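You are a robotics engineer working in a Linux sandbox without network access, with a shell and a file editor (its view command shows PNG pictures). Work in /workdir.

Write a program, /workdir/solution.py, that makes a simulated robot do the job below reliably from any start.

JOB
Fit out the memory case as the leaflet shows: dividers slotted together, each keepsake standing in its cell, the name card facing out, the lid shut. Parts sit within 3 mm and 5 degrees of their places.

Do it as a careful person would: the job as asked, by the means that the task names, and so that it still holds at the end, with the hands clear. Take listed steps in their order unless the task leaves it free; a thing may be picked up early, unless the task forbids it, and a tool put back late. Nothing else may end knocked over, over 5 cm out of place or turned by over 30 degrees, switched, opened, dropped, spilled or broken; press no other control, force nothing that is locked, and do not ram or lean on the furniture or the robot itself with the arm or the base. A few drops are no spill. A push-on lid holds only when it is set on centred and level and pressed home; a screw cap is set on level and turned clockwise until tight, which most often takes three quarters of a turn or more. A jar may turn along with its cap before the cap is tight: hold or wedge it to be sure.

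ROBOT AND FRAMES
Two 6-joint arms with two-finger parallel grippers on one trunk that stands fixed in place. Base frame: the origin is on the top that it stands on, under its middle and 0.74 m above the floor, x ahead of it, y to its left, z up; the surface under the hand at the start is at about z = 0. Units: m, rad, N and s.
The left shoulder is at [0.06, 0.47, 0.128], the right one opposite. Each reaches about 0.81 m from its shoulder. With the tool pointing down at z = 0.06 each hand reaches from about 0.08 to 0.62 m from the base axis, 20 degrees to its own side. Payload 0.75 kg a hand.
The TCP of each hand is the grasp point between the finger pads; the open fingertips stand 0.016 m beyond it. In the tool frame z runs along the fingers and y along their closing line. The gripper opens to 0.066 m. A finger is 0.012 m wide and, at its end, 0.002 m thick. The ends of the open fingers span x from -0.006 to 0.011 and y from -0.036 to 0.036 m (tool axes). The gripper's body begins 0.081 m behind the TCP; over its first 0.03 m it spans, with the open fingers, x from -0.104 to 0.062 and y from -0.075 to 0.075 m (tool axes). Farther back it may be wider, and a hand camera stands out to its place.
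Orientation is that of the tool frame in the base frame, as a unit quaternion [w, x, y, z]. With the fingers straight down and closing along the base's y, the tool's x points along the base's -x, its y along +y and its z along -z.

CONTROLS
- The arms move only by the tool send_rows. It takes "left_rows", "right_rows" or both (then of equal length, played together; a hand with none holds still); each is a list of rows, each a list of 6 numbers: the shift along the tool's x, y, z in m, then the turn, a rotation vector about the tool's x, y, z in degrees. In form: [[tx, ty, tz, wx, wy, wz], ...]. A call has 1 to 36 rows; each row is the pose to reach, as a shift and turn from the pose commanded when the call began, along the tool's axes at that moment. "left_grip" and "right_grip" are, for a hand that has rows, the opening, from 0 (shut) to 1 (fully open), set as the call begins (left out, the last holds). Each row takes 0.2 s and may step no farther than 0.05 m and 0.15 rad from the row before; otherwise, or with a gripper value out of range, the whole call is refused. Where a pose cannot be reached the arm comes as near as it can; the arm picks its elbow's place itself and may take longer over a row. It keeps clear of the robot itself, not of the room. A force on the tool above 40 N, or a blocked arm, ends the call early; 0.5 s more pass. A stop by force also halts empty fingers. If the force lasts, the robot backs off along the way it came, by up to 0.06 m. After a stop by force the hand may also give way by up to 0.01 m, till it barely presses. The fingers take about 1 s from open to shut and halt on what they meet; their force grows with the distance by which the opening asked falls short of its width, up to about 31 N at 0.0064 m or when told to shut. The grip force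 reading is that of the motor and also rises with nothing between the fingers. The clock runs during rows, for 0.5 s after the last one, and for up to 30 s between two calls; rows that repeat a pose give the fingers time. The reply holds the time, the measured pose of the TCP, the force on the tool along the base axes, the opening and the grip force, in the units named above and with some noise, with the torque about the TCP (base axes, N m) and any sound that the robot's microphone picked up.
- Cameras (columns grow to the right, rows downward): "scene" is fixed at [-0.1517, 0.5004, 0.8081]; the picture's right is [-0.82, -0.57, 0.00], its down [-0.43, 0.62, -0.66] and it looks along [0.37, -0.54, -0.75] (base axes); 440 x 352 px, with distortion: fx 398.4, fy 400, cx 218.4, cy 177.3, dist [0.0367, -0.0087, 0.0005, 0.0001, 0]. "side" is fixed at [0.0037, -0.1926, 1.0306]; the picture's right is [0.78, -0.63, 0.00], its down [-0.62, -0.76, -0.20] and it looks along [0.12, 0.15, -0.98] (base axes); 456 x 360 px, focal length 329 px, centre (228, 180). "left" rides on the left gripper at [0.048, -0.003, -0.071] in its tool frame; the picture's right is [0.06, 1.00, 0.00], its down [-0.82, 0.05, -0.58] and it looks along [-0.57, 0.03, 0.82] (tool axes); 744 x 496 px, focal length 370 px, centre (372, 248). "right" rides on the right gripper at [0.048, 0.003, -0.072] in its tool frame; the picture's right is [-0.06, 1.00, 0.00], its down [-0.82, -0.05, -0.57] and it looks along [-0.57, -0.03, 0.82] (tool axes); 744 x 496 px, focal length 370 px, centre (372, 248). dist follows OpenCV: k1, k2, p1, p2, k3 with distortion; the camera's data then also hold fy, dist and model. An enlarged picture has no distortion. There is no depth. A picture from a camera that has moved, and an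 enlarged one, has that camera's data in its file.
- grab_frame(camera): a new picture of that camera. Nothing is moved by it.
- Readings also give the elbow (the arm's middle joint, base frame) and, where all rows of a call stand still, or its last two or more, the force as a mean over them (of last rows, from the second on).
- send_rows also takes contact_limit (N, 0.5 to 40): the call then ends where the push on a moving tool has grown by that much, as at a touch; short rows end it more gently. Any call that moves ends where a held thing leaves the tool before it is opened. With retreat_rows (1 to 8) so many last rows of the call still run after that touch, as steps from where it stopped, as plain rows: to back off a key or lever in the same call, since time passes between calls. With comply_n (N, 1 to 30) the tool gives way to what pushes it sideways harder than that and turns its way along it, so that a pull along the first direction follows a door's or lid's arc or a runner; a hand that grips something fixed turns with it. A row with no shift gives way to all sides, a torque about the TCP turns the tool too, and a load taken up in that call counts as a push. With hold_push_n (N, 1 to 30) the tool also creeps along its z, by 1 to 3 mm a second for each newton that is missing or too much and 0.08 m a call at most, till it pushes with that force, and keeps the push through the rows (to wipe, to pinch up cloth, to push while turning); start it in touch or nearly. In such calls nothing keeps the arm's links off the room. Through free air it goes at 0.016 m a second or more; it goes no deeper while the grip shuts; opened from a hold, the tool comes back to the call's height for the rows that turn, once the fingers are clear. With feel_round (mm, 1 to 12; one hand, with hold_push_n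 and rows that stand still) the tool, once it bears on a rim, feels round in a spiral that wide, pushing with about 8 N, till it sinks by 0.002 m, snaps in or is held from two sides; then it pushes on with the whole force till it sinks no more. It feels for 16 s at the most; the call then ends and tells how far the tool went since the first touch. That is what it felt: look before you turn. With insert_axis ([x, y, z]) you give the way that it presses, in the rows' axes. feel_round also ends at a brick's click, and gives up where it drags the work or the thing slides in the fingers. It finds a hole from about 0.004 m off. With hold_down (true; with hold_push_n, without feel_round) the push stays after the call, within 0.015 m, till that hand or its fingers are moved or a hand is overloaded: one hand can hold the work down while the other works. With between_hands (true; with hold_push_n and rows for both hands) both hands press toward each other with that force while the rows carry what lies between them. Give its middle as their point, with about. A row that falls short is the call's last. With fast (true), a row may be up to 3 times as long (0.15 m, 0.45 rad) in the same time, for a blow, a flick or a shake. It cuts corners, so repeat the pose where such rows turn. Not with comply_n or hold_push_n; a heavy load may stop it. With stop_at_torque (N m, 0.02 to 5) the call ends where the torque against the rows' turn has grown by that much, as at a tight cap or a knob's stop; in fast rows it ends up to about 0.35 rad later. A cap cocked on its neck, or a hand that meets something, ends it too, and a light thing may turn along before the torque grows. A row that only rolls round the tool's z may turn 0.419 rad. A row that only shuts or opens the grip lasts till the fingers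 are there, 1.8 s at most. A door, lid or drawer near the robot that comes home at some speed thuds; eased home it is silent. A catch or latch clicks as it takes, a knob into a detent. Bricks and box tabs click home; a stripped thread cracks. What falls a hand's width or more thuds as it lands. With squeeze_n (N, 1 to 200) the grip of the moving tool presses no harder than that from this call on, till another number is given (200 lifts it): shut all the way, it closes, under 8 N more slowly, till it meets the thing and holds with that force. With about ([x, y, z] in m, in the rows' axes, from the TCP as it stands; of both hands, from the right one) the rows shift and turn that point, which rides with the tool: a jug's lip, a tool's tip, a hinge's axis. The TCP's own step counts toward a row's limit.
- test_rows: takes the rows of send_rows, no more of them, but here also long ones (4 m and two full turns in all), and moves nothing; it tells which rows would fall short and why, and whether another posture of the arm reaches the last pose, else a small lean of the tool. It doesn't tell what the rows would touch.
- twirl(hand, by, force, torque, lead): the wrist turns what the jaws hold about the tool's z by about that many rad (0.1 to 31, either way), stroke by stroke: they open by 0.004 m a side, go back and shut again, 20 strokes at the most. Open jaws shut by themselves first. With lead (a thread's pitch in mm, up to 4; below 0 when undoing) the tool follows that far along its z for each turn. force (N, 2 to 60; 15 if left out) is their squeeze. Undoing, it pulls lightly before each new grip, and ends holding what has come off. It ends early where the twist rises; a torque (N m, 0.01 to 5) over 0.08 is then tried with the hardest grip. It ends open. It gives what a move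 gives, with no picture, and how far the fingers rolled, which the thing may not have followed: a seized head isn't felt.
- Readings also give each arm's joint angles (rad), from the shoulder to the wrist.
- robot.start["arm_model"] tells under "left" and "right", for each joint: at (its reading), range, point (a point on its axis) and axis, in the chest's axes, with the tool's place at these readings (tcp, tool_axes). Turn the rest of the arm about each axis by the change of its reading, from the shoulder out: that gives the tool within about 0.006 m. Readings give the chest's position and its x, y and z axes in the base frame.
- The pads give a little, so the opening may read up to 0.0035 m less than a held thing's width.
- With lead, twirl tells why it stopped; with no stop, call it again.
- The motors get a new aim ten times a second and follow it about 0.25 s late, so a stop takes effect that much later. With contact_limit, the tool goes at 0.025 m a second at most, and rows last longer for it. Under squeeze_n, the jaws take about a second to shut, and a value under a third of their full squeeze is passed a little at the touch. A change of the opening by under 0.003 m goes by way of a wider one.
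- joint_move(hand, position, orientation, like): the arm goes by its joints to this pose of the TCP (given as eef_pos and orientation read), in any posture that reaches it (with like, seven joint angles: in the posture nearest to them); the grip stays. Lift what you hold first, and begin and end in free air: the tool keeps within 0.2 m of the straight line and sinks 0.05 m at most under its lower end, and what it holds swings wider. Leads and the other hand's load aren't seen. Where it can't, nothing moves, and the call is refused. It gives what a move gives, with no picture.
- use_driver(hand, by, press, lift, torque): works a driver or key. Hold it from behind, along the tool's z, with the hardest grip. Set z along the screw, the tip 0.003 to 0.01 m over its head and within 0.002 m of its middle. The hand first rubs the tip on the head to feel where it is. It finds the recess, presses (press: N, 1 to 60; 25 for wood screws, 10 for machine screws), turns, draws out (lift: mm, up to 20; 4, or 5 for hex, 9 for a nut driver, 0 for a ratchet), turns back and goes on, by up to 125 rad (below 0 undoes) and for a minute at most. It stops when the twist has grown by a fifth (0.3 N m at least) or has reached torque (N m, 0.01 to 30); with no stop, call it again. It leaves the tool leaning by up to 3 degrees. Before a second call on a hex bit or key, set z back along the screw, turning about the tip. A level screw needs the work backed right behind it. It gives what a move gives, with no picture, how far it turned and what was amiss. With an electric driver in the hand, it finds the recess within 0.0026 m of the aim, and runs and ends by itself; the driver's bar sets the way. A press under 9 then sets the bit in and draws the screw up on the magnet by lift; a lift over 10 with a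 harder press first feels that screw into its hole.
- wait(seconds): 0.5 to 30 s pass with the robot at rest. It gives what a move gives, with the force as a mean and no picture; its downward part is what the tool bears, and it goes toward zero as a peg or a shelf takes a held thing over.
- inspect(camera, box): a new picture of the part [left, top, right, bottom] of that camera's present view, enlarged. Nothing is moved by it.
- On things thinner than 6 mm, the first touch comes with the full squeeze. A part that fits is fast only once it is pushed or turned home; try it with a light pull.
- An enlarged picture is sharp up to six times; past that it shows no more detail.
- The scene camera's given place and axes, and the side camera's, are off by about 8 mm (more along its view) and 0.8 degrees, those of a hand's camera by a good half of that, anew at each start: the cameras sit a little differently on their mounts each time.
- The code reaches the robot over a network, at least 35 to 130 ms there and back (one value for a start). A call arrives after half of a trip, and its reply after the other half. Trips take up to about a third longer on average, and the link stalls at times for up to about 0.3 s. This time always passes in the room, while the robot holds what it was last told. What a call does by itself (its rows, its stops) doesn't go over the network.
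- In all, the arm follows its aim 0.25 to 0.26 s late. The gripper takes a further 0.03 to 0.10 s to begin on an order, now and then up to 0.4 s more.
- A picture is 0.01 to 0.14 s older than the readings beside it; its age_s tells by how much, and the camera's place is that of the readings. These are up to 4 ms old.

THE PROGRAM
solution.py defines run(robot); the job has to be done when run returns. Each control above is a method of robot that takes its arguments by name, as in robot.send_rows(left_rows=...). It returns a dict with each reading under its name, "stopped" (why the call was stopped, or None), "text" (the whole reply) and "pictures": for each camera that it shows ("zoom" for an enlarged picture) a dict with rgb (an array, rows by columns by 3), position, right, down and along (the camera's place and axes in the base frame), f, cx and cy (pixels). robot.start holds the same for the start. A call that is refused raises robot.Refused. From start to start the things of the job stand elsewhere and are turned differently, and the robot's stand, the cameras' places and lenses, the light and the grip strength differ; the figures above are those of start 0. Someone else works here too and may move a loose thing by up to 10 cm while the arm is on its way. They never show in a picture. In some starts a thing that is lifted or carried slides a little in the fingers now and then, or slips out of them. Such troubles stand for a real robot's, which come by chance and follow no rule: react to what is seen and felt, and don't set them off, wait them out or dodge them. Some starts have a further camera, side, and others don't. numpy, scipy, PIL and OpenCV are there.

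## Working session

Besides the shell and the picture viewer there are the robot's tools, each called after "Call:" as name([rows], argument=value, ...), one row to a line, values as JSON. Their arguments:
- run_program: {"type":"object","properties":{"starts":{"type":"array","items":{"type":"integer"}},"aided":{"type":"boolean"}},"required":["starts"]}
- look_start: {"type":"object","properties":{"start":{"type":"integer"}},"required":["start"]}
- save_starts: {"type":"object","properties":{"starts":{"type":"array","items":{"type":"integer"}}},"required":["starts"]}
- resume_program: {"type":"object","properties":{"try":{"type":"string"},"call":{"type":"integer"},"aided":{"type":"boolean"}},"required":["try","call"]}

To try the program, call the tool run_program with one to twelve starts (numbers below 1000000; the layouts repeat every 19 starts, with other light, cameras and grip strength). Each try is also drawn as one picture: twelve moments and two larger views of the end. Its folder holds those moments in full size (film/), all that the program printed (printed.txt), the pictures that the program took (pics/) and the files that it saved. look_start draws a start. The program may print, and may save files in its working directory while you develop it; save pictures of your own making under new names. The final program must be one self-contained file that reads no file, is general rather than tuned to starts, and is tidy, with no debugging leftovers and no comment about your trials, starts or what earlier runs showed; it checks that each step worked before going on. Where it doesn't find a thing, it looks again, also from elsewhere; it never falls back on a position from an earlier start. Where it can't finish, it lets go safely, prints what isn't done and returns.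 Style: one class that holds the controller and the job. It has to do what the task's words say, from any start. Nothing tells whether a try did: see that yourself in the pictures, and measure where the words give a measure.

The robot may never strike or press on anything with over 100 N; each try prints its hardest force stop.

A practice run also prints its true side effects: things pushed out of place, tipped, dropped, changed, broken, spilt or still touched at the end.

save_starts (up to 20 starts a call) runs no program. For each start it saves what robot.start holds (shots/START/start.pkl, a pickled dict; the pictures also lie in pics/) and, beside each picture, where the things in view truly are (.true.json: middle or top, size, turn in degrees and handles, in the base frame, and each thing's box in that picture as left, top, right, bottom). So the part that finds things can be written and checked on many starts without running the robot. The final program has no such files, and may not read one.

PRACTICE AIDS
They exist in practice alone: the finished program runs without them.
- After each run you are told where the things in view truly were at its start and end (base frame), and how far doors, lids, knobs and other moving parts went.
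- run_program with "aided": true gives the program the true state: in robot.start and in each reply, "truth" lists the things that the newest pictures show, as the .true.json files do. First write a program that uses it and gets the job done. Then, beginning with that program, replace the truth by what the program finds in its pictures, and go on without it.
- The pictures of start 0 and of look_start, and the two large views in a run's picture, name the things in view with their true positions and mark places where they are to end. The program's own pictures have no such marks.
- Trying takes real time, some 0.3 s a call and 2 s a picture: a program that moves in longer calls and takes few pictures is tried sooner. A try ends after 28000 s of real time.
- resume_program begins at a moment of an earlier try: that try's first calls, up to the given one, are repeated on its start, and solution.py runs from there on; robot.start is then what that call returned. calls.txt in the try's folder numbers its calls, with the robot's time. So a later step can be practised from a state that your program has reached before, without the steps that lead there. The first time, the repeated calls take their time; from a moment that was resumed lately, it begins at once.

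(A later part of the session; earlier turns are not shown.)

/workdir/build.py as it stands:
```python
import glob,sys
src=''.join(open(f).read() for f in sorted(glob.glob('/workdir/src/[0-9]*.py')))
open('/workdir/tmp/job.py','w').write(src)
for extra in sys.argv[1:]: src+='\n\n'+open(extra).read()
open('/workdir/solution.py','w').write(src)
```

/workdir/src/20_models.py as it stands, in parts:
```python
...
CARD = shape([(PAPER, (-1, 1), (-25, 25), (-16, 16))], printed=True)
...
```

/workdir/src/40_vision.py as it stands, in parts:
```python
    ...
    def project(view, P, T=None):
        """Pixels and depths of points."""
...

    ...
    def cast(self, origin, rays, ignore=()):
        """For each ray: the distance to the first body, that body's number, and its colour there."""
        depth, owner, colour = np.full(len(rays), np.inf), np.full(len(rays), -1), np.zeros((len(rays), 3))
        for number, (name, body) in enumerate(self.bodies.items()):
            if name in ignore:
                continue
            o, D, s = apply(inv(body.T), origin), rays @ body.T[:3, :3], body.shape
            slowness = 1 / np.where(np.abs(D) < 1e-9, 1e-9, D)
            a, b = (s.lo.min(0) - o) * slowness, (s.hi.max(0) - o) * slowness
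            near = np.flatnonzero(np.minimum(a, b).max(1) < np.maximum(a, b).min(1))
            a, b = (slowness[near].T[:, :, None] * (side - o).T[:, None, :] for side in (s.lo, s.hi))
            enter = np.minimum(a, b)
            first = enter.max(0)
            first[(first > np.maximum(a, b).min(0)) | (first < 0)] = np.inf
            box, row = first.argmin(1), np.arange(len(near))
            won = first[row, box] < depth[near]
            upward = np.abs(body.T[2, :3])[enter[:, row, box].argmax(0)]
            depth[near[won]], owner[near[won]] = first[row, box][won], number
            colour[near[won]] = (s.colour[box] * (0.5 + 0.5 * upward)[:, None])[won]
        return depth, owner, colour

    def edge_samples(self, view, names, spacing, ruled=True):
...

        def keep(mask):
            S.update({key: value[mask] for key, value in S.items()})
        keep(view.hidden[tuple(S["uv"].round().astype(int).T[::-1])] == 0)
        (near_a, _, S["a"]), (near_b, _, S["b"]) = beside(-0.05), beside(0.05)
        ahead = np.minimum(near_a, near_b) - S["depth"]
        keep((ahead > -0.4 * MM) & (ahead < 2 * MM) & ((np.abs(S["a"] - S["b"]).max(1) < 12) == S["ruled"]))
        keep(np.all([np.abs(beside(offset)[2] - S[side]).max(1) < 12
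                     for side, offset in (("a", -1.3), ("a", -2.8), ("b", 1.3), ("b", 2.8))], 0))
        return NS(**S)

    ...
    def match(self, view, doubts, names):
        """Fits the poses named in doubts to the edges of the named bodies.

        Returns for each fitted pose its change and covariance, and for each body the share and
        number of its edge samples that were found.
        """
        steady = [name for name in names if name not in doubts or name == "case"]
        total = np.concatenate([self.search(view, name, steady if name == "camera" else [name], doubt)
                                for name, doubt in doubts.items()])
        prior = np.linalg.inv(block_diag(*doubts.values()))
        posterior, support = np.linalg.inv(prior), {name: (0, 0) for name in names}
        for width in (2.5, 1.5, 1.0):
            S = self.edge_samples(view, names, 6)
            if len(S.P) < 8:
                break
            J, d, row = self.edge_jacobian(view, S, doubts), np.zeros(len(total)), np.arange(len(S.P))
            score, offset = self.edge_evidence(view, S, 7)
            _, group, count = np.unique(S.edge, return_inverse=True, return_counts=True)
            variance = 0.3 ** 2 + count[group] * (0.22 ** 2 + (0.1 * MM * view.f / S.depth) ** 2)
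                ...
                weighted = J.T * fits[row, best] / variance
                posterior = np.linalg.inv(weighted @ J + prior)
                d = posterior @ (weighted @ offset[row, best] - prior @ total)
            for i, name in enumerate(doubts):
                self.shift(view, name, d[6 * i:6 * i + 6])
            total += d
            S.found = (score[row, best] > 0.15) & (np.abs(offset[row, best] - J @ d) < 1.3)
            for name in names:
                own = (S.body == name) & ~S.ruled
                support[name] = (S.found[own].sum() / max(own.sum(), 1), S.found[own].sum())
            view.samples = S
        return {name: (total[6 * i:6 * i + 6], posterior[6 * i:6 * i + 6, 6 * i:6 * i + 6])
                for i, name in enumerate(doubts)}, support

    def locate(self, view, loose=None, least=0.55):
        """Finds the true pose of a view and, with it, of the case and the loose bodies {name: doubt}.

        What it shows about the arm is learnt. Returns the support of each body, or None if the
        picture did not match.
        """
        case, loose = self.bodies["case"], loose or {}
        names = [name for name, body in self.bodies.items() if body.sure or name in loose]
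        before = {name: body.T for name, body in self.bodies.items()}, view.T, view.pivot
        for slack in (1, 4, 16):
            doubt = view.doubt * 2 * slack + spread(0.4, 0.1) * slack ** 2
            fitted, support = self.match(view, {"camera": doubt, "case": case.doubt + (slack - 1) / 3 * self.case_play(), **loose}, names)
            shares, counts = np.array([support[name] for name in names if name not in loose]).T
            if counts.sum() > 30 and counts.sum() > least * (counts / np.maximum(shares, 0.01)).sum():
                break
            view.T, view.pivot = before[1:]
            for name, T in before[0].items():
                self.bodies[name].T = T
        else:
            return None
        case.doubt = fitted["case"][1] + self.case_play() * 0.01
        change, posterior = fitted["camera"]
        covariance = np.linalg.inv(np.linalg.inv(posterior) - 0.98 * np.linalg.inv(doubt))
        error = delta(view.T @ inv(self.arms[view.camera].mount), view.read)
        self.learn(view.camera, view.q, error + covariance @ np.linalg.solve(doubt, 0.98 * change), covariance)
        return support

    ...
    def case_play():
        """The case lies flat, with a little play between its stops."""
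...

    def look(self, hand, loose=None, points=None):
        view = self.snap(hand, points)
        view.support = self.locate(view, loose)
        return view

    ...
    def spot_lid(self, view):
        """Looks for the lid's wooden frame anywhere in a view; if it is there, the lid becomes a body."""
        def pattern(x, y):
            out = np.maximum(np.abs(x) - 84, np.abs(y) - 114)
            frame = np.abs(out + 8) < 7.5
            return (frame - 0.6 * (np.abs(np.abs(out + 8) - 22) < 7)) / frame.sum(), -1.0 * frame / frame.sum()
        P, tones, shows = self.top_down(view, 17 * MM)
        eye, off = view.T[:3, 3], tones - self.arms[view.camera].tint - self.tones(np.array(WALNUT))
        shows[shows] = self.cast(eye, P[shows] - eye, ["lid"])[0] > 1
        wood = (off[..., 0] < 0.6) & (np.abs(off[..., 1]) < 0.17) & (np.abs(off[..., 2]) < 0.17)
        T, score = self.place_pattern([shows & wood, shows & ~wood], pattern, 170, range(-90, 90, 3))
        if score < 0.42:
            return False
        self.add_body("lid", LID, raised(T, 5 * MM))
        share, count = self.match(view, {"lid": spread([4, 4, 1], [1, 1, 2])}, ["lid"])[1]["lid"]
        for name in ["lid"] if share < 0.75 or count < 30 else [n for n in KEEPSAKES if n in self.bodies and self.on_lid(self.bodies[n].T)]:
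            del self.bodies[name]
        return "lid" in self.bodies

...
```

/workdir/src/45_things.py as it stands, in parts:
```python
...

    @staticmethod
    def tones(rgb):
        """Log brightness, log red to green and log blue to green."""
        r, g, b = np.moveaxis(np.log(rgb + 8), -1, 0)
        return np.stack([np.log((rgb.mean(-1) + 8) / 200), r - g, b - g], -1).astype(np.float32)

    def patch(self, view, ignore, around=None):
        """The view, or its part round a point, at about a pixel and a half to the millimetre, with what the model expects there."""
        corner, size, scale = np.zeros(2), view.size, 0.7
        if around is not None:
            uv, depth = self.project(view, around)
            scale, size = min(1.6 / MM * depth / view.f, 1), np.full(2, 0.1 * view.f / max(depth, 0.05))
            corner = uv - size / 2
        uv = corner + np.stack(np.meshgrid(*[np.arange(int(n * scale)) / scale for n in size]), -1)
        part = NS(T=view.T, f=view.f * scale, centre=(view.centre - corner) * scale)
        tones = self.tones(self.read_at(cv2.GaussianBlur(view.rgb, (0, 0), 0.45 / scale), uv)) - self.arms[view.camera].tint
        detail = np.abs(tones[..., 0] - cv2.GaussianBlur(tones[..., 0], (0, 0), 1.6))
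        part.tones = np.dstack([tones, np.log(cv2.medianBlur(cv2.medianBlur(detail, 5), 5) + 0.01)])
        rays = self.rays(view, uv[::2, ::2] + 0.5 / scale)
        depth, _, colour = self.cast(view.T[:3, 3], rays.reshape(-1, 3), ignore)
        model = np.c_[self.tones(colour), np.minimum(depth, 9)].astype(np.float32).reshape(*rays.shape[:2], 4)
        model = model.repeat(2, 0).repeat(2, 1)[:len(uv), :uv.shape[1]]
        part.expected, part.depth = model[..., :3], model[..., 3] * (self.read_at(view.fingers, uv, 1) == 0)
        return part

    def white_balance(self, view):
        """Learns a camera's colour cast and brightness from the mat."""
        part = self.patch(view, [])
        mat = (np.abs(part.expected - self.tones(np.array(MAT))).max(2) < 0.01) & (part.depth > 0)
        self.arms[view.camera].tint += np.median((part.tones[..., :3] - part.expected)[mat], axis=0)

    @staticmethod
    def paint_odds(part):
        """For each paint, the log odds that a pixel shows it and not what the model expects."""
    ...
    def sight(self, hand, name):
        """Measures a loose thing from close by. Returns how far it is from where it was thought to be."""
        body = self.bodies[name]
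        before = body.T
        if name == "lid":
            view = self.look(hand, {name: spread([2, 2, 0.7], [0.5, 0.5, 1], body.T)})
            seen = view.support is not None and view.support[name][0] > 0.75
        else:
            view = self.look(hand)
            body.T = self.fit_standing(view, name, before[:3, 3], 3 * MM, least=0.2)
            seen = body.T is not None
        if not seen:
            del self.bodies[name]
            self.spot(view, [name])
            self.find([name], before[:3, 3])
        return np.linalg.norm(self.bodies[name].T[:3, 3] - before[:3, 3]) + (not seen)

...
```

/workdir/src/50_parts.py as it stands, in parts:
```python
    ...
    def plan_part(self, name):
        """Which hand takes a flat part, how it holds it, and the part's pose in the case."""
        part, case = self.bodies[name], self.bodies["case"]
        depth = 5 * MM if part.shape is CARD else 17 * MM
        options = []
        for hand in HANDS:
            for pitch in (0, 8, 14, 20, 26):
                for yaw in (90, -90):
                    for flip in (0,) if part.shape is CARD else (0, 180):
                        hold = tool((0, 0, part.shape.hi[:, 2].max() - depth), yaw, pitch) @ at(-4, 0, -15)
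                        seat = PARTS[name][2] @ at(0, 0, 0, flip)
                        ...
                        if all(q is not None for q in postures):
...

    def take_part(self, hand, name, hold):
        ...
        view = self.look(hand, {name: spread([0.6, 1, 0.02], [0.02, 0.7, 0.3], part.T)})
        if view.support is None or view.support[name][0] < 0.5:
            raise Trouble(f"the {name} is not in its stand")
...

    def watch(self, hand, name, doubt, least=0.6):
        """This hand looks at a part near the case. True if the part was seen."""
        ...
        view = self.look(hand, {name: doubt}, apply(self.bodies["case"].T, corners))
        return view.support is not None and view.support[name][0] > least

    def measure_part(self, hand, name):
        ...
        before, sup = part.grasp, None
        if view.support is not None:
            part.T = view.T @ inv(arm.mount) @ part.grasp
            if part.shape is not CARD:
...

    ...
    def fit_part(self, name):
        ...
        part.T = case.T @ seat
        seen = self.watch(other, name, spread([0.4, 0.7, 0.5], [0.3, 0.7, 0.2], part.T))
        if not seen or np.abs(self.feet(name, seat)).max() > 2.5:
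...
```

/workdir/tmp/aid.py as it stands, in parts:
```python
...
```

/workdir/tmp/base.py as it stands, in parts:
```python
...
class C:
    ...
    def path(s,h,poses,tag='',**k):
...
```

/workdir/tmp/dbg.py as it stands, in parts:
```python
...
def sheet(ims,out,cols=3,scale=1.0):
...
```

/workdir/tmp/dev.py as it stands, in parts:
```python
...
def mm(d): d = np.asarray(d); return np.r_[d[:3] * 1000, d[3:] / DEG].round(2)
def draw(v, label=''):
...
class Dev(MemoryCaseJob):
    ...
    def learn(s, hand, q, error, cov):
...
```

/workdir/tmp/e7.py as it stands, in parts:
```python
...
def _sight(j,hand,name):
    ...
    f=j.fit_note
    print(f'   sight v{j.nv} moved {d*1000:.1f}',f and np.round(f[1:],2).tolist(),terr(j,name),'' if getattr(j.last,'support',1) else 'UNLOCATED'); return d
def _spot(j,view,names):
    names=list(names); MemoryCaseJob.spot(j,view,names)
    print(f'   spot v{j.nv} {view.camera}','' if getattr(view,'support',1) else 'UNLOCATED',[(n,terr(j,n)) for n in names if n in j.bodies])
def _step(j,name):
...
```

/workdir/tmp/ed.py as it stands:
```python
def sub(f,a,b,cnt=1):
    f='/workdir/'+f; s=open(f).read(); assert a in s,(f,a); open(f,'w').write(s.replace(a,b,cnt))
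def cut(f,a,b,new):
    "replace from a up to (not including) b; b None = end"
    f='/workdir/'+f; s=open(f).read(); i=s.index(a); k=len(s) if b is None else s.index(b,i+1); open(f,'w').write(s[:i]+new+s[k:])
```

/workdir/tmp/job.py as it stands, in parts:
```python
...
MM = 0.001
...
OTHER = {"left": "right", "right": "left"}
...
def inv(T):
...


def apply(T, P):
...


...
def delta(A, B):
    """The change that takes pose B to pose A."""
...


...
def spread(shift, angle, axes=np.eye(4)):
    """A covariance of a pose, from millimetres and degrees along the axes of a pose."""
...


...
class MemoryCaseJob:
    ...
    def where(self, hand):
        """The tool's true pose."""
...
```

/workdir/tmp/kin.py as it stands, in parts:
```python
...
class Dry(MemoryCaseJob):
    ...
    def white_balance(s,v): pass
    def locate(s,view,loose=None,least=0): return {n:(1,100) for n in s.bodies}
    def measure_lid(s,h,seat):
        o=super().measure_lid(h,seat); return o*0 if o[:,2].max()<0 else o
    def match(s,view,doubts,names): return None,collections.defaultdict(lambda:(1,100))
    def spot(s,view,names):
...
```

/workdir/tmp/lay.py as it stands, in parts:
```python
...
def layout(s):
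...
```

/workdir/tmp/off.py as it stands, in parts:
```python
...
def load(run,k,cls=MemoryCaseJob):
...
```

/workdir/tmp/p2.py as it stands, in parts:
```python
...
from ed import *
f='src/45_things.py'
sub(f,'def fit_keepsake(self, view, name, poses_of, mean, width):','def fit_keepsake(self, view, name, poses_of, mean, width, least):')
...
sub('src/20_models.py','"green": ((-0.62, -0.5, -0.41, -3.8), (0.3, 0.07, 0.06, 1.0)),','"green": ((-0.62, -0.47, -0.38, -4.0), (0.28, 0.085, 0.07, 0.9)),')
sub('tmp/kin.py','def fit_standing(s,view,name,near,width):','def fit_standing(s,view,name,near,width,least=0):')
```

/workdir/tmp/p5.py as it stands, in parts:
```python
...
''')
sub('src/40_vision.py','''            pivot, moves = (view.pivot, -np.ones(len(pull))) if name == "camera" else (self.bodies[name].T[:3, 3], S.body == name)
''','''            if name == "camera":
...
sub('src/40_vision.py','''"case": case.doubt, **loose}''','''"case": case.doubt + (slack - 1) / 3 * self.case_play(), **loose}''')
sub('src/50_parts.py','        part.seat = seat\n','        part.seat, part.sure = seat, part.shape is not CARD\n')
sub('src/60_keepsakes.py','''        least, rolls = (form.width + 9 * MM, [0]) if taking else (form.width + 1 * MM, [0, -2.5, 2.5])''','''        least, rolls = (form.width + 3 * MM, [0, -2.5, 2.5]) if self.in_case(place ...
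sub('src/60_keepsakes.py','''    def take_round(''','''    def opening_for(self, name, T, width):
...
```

View /workdir/tmp/a.png

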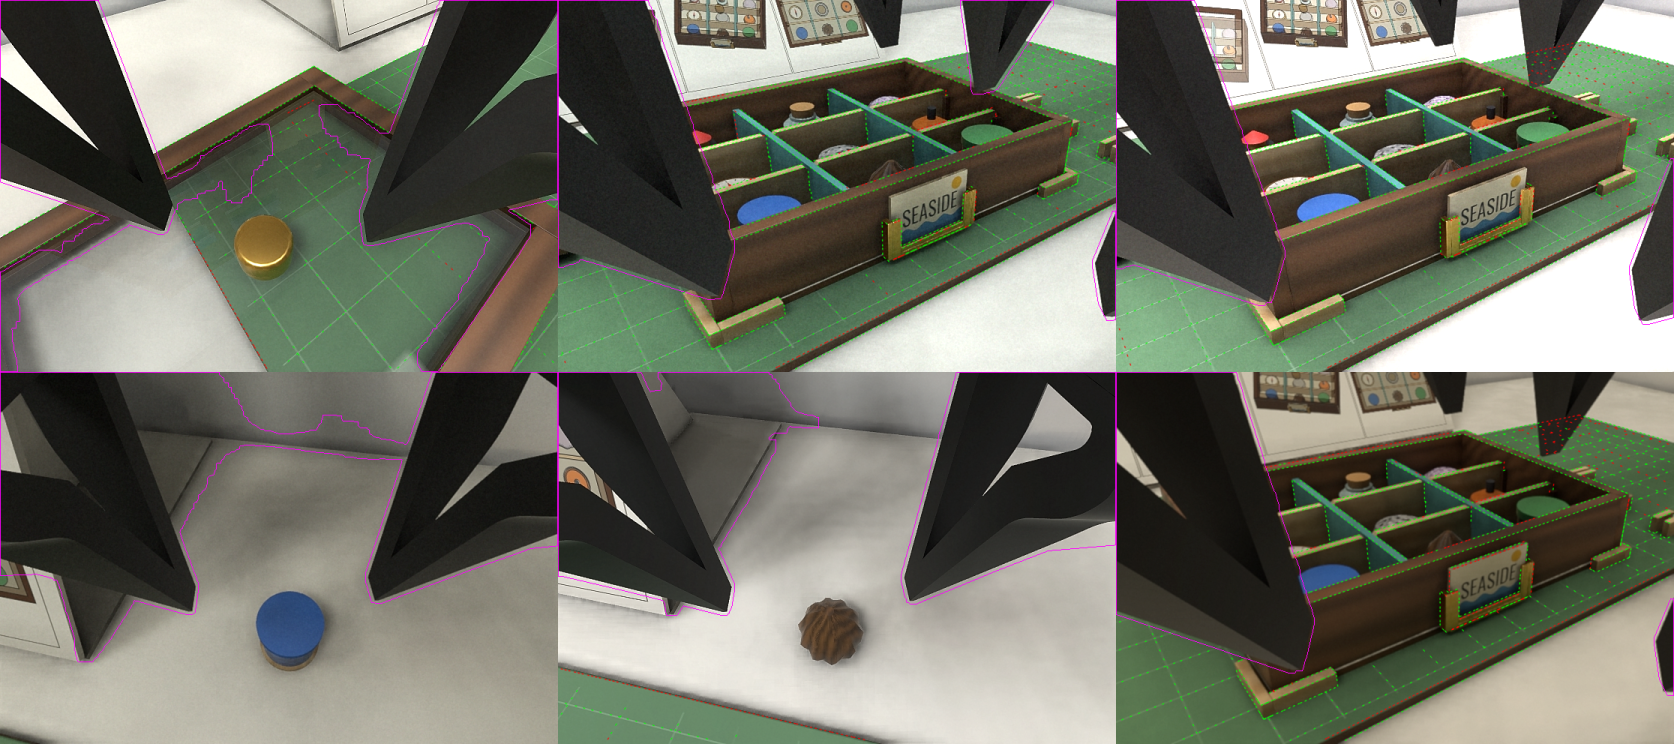

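```bash
cd /workdir && export OMP_NUM_THREADS=1 OPENBLAS_NUM_THREADS=1 && cat > tmp/p3.py <<'E'
import sys; sys.path.insert(0,'/workdir/tmp')
from ed import *
f='src/40_vision.py'
sub(f,'''        Returns for each fitted pose its change and covariance, and for each body the share and
        number of its edge samples that were found.''','''        Returns for each fitted pose its change and covariance, and for each body how many edge
        samples were found and how many were looked for. A ruled line counts for a quarter.''')
sub(f,'{name: (0, 0) for name in names}','{name: np.zeros(2) for name in names}')
sub(f,'''                own = (S.body == name) & ~S.ruled
                support[name] = (S.found[own].sum() / max(own.sum(), 1), S.found[own].sum())
''','''                own = (S.body == name) * np.where(S.ruled, 0.25, 1)
                support[name] = np.array([own @ S.found, own.sum()])
''')
cut(f,'    def locate(self','    @staticmethod\n    def case_play','''    @staticmethod
    def shows(support, share, count=10):
        return support[0] > max(share * support[1], count)

    def locate(self, view, loose=None, least=0.55):
        """Finds the true pose of a view and, with it, of the case and the loose bodies {name: doubt}.

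        What it shows about the arm is learnt. If too little of the board shows, the view keeps the
        pose that the arm gave it, and the result is False.
        """
        case, loose = self.bodies["case"], loose or {}
        names = [name for name, body in self.bodies.items() if body.sure or name in loose]
        before = {name: body.T for name, body in self.bodies.items()}, view.T, view.pivot
        for slack in (1, 4, 16):
            doubt = view.doubt * 2 * slack + spread(0.4, 0.1) * slack ** 2
            doubts = {"camera": doubt, "case": case.doubt + (slack - 1) / 3 * self.case_play(), **loose}
            fitted, view.support = self.match(view, doubts, names)
            if self.shows(sum(view.support[name] for name in names if name not in loose), least, 30):
                break
            view.T, view.pivot = before[1:]
            for name, T in before[0].items():
                self.bodies[name].T = T
        else:
            view.support = self.match(view, loose, list(loose))[1] if loose else {}
            return False
        case.doubt = fitted["case"][1] + self.case_play() * 0.01
        change, posterior = fitted["camera"]
        covariance = np.linalg.inv(np.linalg.inv(posterior) - 0.98 * np.linalg.inv(doubt))
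        error = delta(view.T @ inv(self.arms[view.camera].mount), view.read)
        self.learn(view.camera, view.q, error + covariance @ np.linalg.solve(doubt, 0.98 * change), covariance)
        return True

''')
sub(f,'view.support = self.locate(view, loose)','view.located = self.locate(view, loose)')
sub(f,'''        share, count = self.match(view, {"lid": spread([4, 4, 1], [1, 1, 2])}, ["lid"])[1]["lid"]
        for name in ["lid"] if share < 0.75 or count < 30 else''','''        seen = self.shows(self.match(view, {"lid": spread([4, 4, 1], [1, 1, 2])}, ["lid"])[1]["lid"], 0.75, 30)
        for name in ["lid"] if not seen else''')
f='src/45_things.py'
sub(f,'seen = view.support is not None and view.support[name][0] > 0.75','seen = self.shows(view.support[name], 0.75, 30)')
f='src/50_parts.py'
sub(f,'if view.support is None or view.support[name][0] < 0.5:','if not self.shows(view.support[name], 0.5, 5):')
sub(f,'return view.support is not None and view.support[name][0] > least','print("      support", view.support[name])\n        return view.located and self.shows(view.support[name], least)')
sub(f,'        if view.support is not None:\n','        if view.located:\n')
sub(f,'depth = 5 * MM if part.shape is CARD','depth = 7.5 * MM if part.shape is CARD')
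sub(f,'seen = self.watch(other, name, spread([0.4, 0.7, 0.5], [0.3, 0.7, 0.2], part.T))','seen = self.watch(other, name, spread([0.6, 0.7, 0.7], [0.3, 2, 0.3], part.T), 0.45)')
sub('src/60_keepsakes.py','view.support is not None','view.located')
sub('tmp/e7.py',"getattr(j.last,'support',1)","getattr(j.last,'located',1)")
sub('tmp/e7.py',"getattr(view,'support',1)","getattr(view,'located',1)")
sub('tmp/kin.py',"least=0): return {n:(1,100) for n in s.bodies}","least=0): view.support={n:(100,100) for n in s.bodies}; return True")
sub('tmp/kin.py',"lambda:(1,100)","lambda:(100,100)")
E
python3 tmp/p3.py; python3 build.py tmp/dev.py tmp/aid.py tmp/e7.py; cat > tmp/t23.py <<'E'
import sys; sys.path.insert(0,'/workdir/tmp')
from off import *
ims=[]
for run,k in (('017_start4',101),('017_start5',96),('017_start10',97),('017_start7',None),('017_start9',None),('015_start0',None)):
    if k is None:
        k=max(int(f[-7:-4]) for f in glob.glob(f'/workdir/runs/{run}/v*.pkl') if pickle.load(open(f,'rb'))[1].get('stage')=='name card')
    for rep in range(3):
        j,v=load(run,k); n='name card'; j.random=np.random.default_rng(rep); T=j.bodies[n].T
        ok=j.locate(v,{n:spread([0.6, 0.7, 0.7], [0.3, 2, 0.3], T)}); print(run,k,ok,v.support[n],mm(delta(j.bodies[n].T,T)))
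    uv=j.project(v,T[:3,3])[0]; im=draw(v,z=3,gain=1.3); c=((v.size-uv)*3).astype(int); ims.append(im[c[1]-220:c[1]+220,c[0]-260:c[0]+260])
sheet(ims,'tmp/a.png',3,1)
for run,k in (('017_start7',111),('017_start5',98),('017_start9',155)):
    j,v=load(run,k); print(j.locate(v,{'lid':spread([2,2,.7],[.5,.5,1],j.bodies['lid'].T)}),v.support['lid'],v.support['board'])
E
python3 tmp/t23.py
```

```text
017_start4 101 True [24. 43.] [ 0.34  0.2  -0.37  0.01  0.39  0.25]
017_start4 101 True [35. 35.] [ 0.48 -0.05  0.52 -0.02  1.62  0.16]
017_start4 101 True [24. 43.] [ 0.34  0.19 -0.37  0.01  0.4   0.25]
017_start5 96 True [37. 45.] [-0.07 -0.09  0.1   0.02 -1.11 -0.03]
017_start5 96 True [37. 45.] [-0.07 -0.1   0.1   0.02 -1.09 -0.03]
017_start5 96 True [37. 45.] [-0.08 -0.1   0.09  0.02 -1.11 -0.03]
017_start10 97 True [20. 43.] [-0.16 -0.67  0.3   0.06 -0.41  0.04]
017_start10 97 True [22. 44.] [-0.13 -0.49  0.34  0.06 -0.74 -0.02]
017_start10 97 True [24. 45.] [-0.13 -0.42  0.36  0.06 -0.88 -0.06]
017_start7 101 True [14. 21.] [ 0.54  0.2   0.27 -0.1   1.76  0.2 ]
017_start7 101 True [15. 22.] [ 0.56  0.16  0.27 -0.09  1.67  0.22]
017_start7 101 True [15. 22.] [ 0.56  0.16  0.27 -0.09  1.66  0.22]
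017_start9 102 True [38. 42.] [-0.38 -0.95  0.32  0.03 -0.82  0.03]
017_start9 102 True [38. 42.] [-0.38 -0.96  0.34  0.04 -0.88  0.03]
017_start9 102 True [38. 42.] [-0.37 -0.94  0.33  0.04 -0.88  0.03]
015_start0 97 True [19. 20.] [ 0.43  0.08  0.25 -0.04  1.15  0.19]
015_start0 97 True [24. 25.] [ 0.42  0.07  0.24 -0.03  1.16  0.18]
015_start0 97 True [19. 21.] [ 0.43  0.07  0.26 -0.06  1.22  0.2 ]
True [258. 259.] [102.75 106.75]
True [194. 194.] [106.75 109.25]
True [196. 197.] [ 68.25 111.5 ]
```

View /workdir/tmp/a.png

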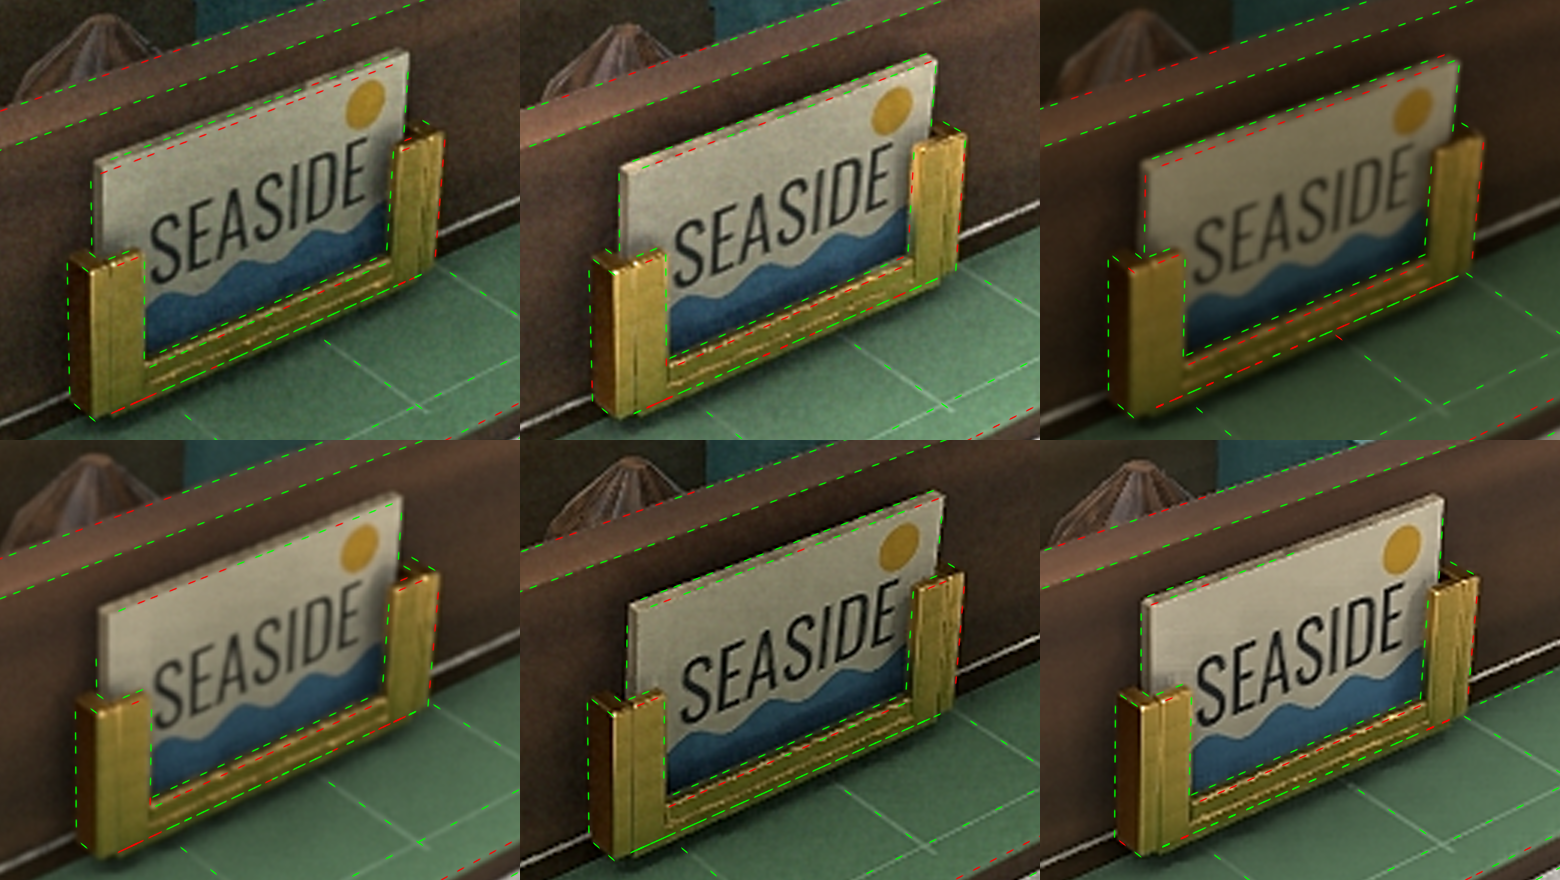

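```bash
cd /workdir && export OMP_NUM_THREADS=1 OPENBLAS_NUM_THREADS=1 && python3 - <<'E'
import sys; sys.path.insert(0,'/workdir/tmp')
from ed import *
sub('src/40_vision.py','upward = np.abs(body.T[2, :3])[enter[:, row, box].argmax(0)]','upward = np.abs(body.T[2, :3])[enter[:, row, box].argmax(0)] * (not s.printed)')
E
python3 build.py tmp/dev.py tmp/aid.py tmp/e7.py; python3 tmp/t23.py; cat > tmp/t24.py <<'E'
import sys; sys.path.insert(0,'/workdir/tmp')
from off import *; from lay import layout
ims=[]
for run in ('017_start4','017_start5','017_start10','017_start7','017_start9','015_start0'):
  o,_=layout(int(run.split('start')[1]))
  for f in sorted(glob.glob(f'/workdir/runs/{run}/v*.pkl')):
    d,st=pickle.load(open(f,'rb')); n='name card'
    if st.get('stage')!=n or (run=='017_start10' and int(f[-7:-4])>97): continue
    j,v=load(run,int(f[-7:-4])); T=j.bodies[n].T
    if j.arms[v.camera].held: continue
    held=j.arms[OTHER[v.camera]].held
    ok=j.locate(v,{n:spread([0.15, 2,2], [2, 0.1, 0.05], T) if held else spread([0.6, 1, 0.02], [0.02, 0.7, 0.3],T)})
    t=st['truth']['seaside name card']; print(run,f[-7:-4],held,ok,v.support[n],(apply(j.bodies['board'].T,np.array(t['centre'])-o)-j.bodies[n].T[:3,3])*1000)
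E
python3 tmp/t24.py
```

```text
017_start4 101 True [25. 27.] [ 0.31  0.21 -0.36 -0.02  0.42  0.25]
017_start4 101 True [25. 27.] [ 0.31  0.2  -0.36 -0.02  0.4   0.25]
017_start4 101 True [25. 27.] [ 0.32  0.2  -0.36 -0.02  0.43  0.25]
017_start5 96 True [28. 28.] [-0.06 -0.08  0.07  0.05 -1.19 -0.04]
017_start5 96 True [28. 28.] [-0.06 -0.09  0.08  0.05 -1.22 -0.04]
017_start5 96 True [28. 28.] [-0.06 -0.09  0.07  0.05 -1.18 -0.03]
017_start10 97 True [24. 27.] [-0.15 -0.27  0.38  0.07 -1.05 -0.14]
017_start10 97 True [24. 27.] [-0.14 -0.26  0.38  0.07 -1.06 -0.14]
017_start10 97 True [25. 28.] [-0.13 -0.24  0.38  0.08 -1.19 -0.14]
017_start7 101 True [5. 5.] [ 0.48  0.24 -0.01 -0.07  1.42  0.22]
017_start7 101 True [5. 5.] [ 0.48  0.24 -0.01 -0.07  1.42  0.22]
017_start7 101 True [5. 5.] [ 0.48  0.24 -0.01 -0.07  1.42  0.22]
017_start9 102 True [27. 27.] [-0.33 -0.95  0.31  0.06 -1.21  0.06]
017_start9 102 True [27. 27.] [-0.33 -0.96  0.33  0.06 -1.21  0.06]
017_start9 102 True [27. 27.] [-0.32 -0.95  0.31  0.06 -1.2   0.06]
015_start0 97 True [20. 25.] [ 0.18  0.33 -0.59 -0.06  0.49  0.22]
015_start0 97 True [20. 25.] [ 0.2   0.3  -0.52 -0.05  0.53  0.21]
015_start0 97 True [24. 24.] [ 0.43  0.12  0.16 -0.01  0.81  0.19]
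True [258. 259.] [102.75 106.75]
True [194. 194.] [106.75 109.25]
True [196. 197.] [ 68.25 111.5 ]
017_start4 096 None True [26. 26.] [-0.039 -0.014 -0.   ]
017_start4 098 name card True [45. 46.] [-0.464  0.639  0.19 ]
017_start4 100 name card True [28. 29.] [-0.972  1.301  0.637]
017_start4 101 None True [23. 27.] [ 0.603 -0.384  0.769]
017_start5 091 None True [37. 37.] [-0.159  0.087  0.   ]
017_start5 093 name card True [27. 28.] [ 0.132  0.719 -0.264]
017_start5 095 name card True [30. 36.] [ 0.575 -0.366 -0.343]
017_start5 096 None True [27. 27.] [0.429 0.874 0.763]
017_start10 092 None True [25. 25.] [-0.047  0.072  0.   ]
017_start10 094 name card True [33. 35.] [-0.011  0.66   0.668]
017_start10 096 name card True [26. 29.] [-0.596  0.702  1.297]
017_start10 097 None True [23. 28.] [-0.519  1.027  0.737]
017_start7 094 None True [25. 25.] [-0.027  0.074  0.   ]
017_start7 096 name card True [41. 45.] [-0.057  0.267 -0.118]
017_start7 098 name card True [27. 37.] [0.655 0.442 0.001]
017_start7 100 name card True [31. 35.] [ 1.022 -0.939 -0.444]
017_start7 101 None True [18. 18.] [-0.555  0.841  0.759]
017_start9 097 None True [27. 27.] [-0.041  0.086  0.   ]
017_start9 099 name card True [51. 54.] [-0.044 -0.161 -0.008]
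017_start9 101 name card True [32. 33.] [-0.951  1.408  1.313]
017_start9 102 None True [27. 27.] [-0.225  0.966  0.738]
015_start0 092 None True [29. 29.] [-0.018  0.136  0.   ]
015_start0 094 name card True [42. 44.] [-0.395  0.451  0.169]
015_start0 096 name card True [29. 29.] [-1.062  0.584  1.296]
015_start0 097 None True [26. 27.] [-0.379  0.705  0.728]
```

```bash
cd /workdir && export OMP_NUM_THREADS=1 OPENBLAS_NUM_THREADS=1 && python3 - <<'E'
import sys; sys.path.insert(0,'/workdir/tmp')
from ed import *
sub('src/40_vision.py','''("b", 1.3), ("b", 2.8))], 0))''','''("b", 1.3), ("b", 2.8))], 0) | S["printed"])''')
E
python3 build.py tmp/dev.py tmp/aid.py tmp/e7.py; python3 tmp/t23.py | awk 'NR%3==1'; python3 tmp/t24.py; timeout 100 python3 tmp/kin.py 0 12
```

```text
017_start4 101 True [25. 27.] [ 0.31  0.21 -0.36 -0.02  0.43  0.25]
017_start5 96 True [28. 28.] [-0.06 -0.08  0.07  0.05 -1.19 -0.04]
017_start10 97 True [23. 27.] [-0.14 -0.29  0.34  0.07 -0.91 -0.12]
017_start7 101 True [13. 15.] [ 0.54  0.28  0.04 -0.06  1.18  0.23]
017_start9 102 True [30. 30.] [-0.29 -0.91  0.32  0.06 -1.4   0.06]
015_start0 97 True [20. 27.] [ 0.22  0.36 -0.57 -0.05  0.29  0.22]
True [258. 259.] [102.75 106.75]
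017_start4 096 None True [26. 26.] [-0.039 -0.014 -0.   ]
017_start4 098 name card True [50. 53.] [-0.442  0.599 -0.176]
017_start4 100 name card True [31. 31.] [-0.969  1.309  0.619]
017_start4 101 None True [23. 27.] [ 0.605 -0.386  0.769]
017_start5 091 None True [37. 37.] [-0.159  0.087  0.   ]
017_start5 093 name card True [54. 55.] [0.144 0.715 0.452]
017_start5 095 name card True [33. 39.] [ 0.575 -0.341 -0.343]
017_start5 096 None True [28. 28.] [0.426 0.844 0.763]
017_start10 092 None True [25. 25.] [-0.048  0.07   0.   ]
017_start10 094 name card True [48. 54.] [-0.02   0.69   0.051]
017_start10 096 name card True [27. 31.] [-0.599  0.793  1.284]
017_start10 097 None True [23. 28.] [-0.519  1.027  0.737]
017_start7 094 None True [25. 25.] [-0.027  0.074  0.   ]
017_start7 096 name card True [47. 51.] [-0.058  0.262 -0.117]
017_start7 098 name card True [29. 41.] [ 0.656  0.456 -0.001]
017_start7 100 name card True [32. 36.] [ 1.022 -0.957 -0.411]
017_start7 101 None True [17. 17.] [-0.565  0.848  0.759]
017_start9 097 None True [27. 27.] [-0.041  0.087  0.   ]
017_start9 099 name card True [51. 54.] [-0.044 -0.164 -0.01 ]
017_start9 101 name card True [33. 34.] [-0.952  1.402  1.315]
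017_start9 102 None True [29. 29.] [-0.232  0.936  0.738]
015_start0 092 None True [29. 29.] [-0.018  0.136  0.   ]
015_start0 094 name card True [46. 52.] [-0.394  0.442  0.163]
015_start0 096 name card True [31. 31.] [-1.066  0.603  1.34 ]
015_start0 097 None True [27. 27.] [-0.381  0.707  0.728]
12 12 calls 221 rows 1116 travels 52 29s 
```

```bash
cd /workdir && sed -i 's/def shows(support, share, count=10)/def shows(support, share, count=6)/; s/self.shows(view.support\[name\], 0.5, 5)/self.shows(view.support[name], 0.5)/' src/40_vision.py src/50_parts.py && python3 build.py tmp/dev.py tmp/aid.py tmp/e7.py
```

```text
(no output)
```

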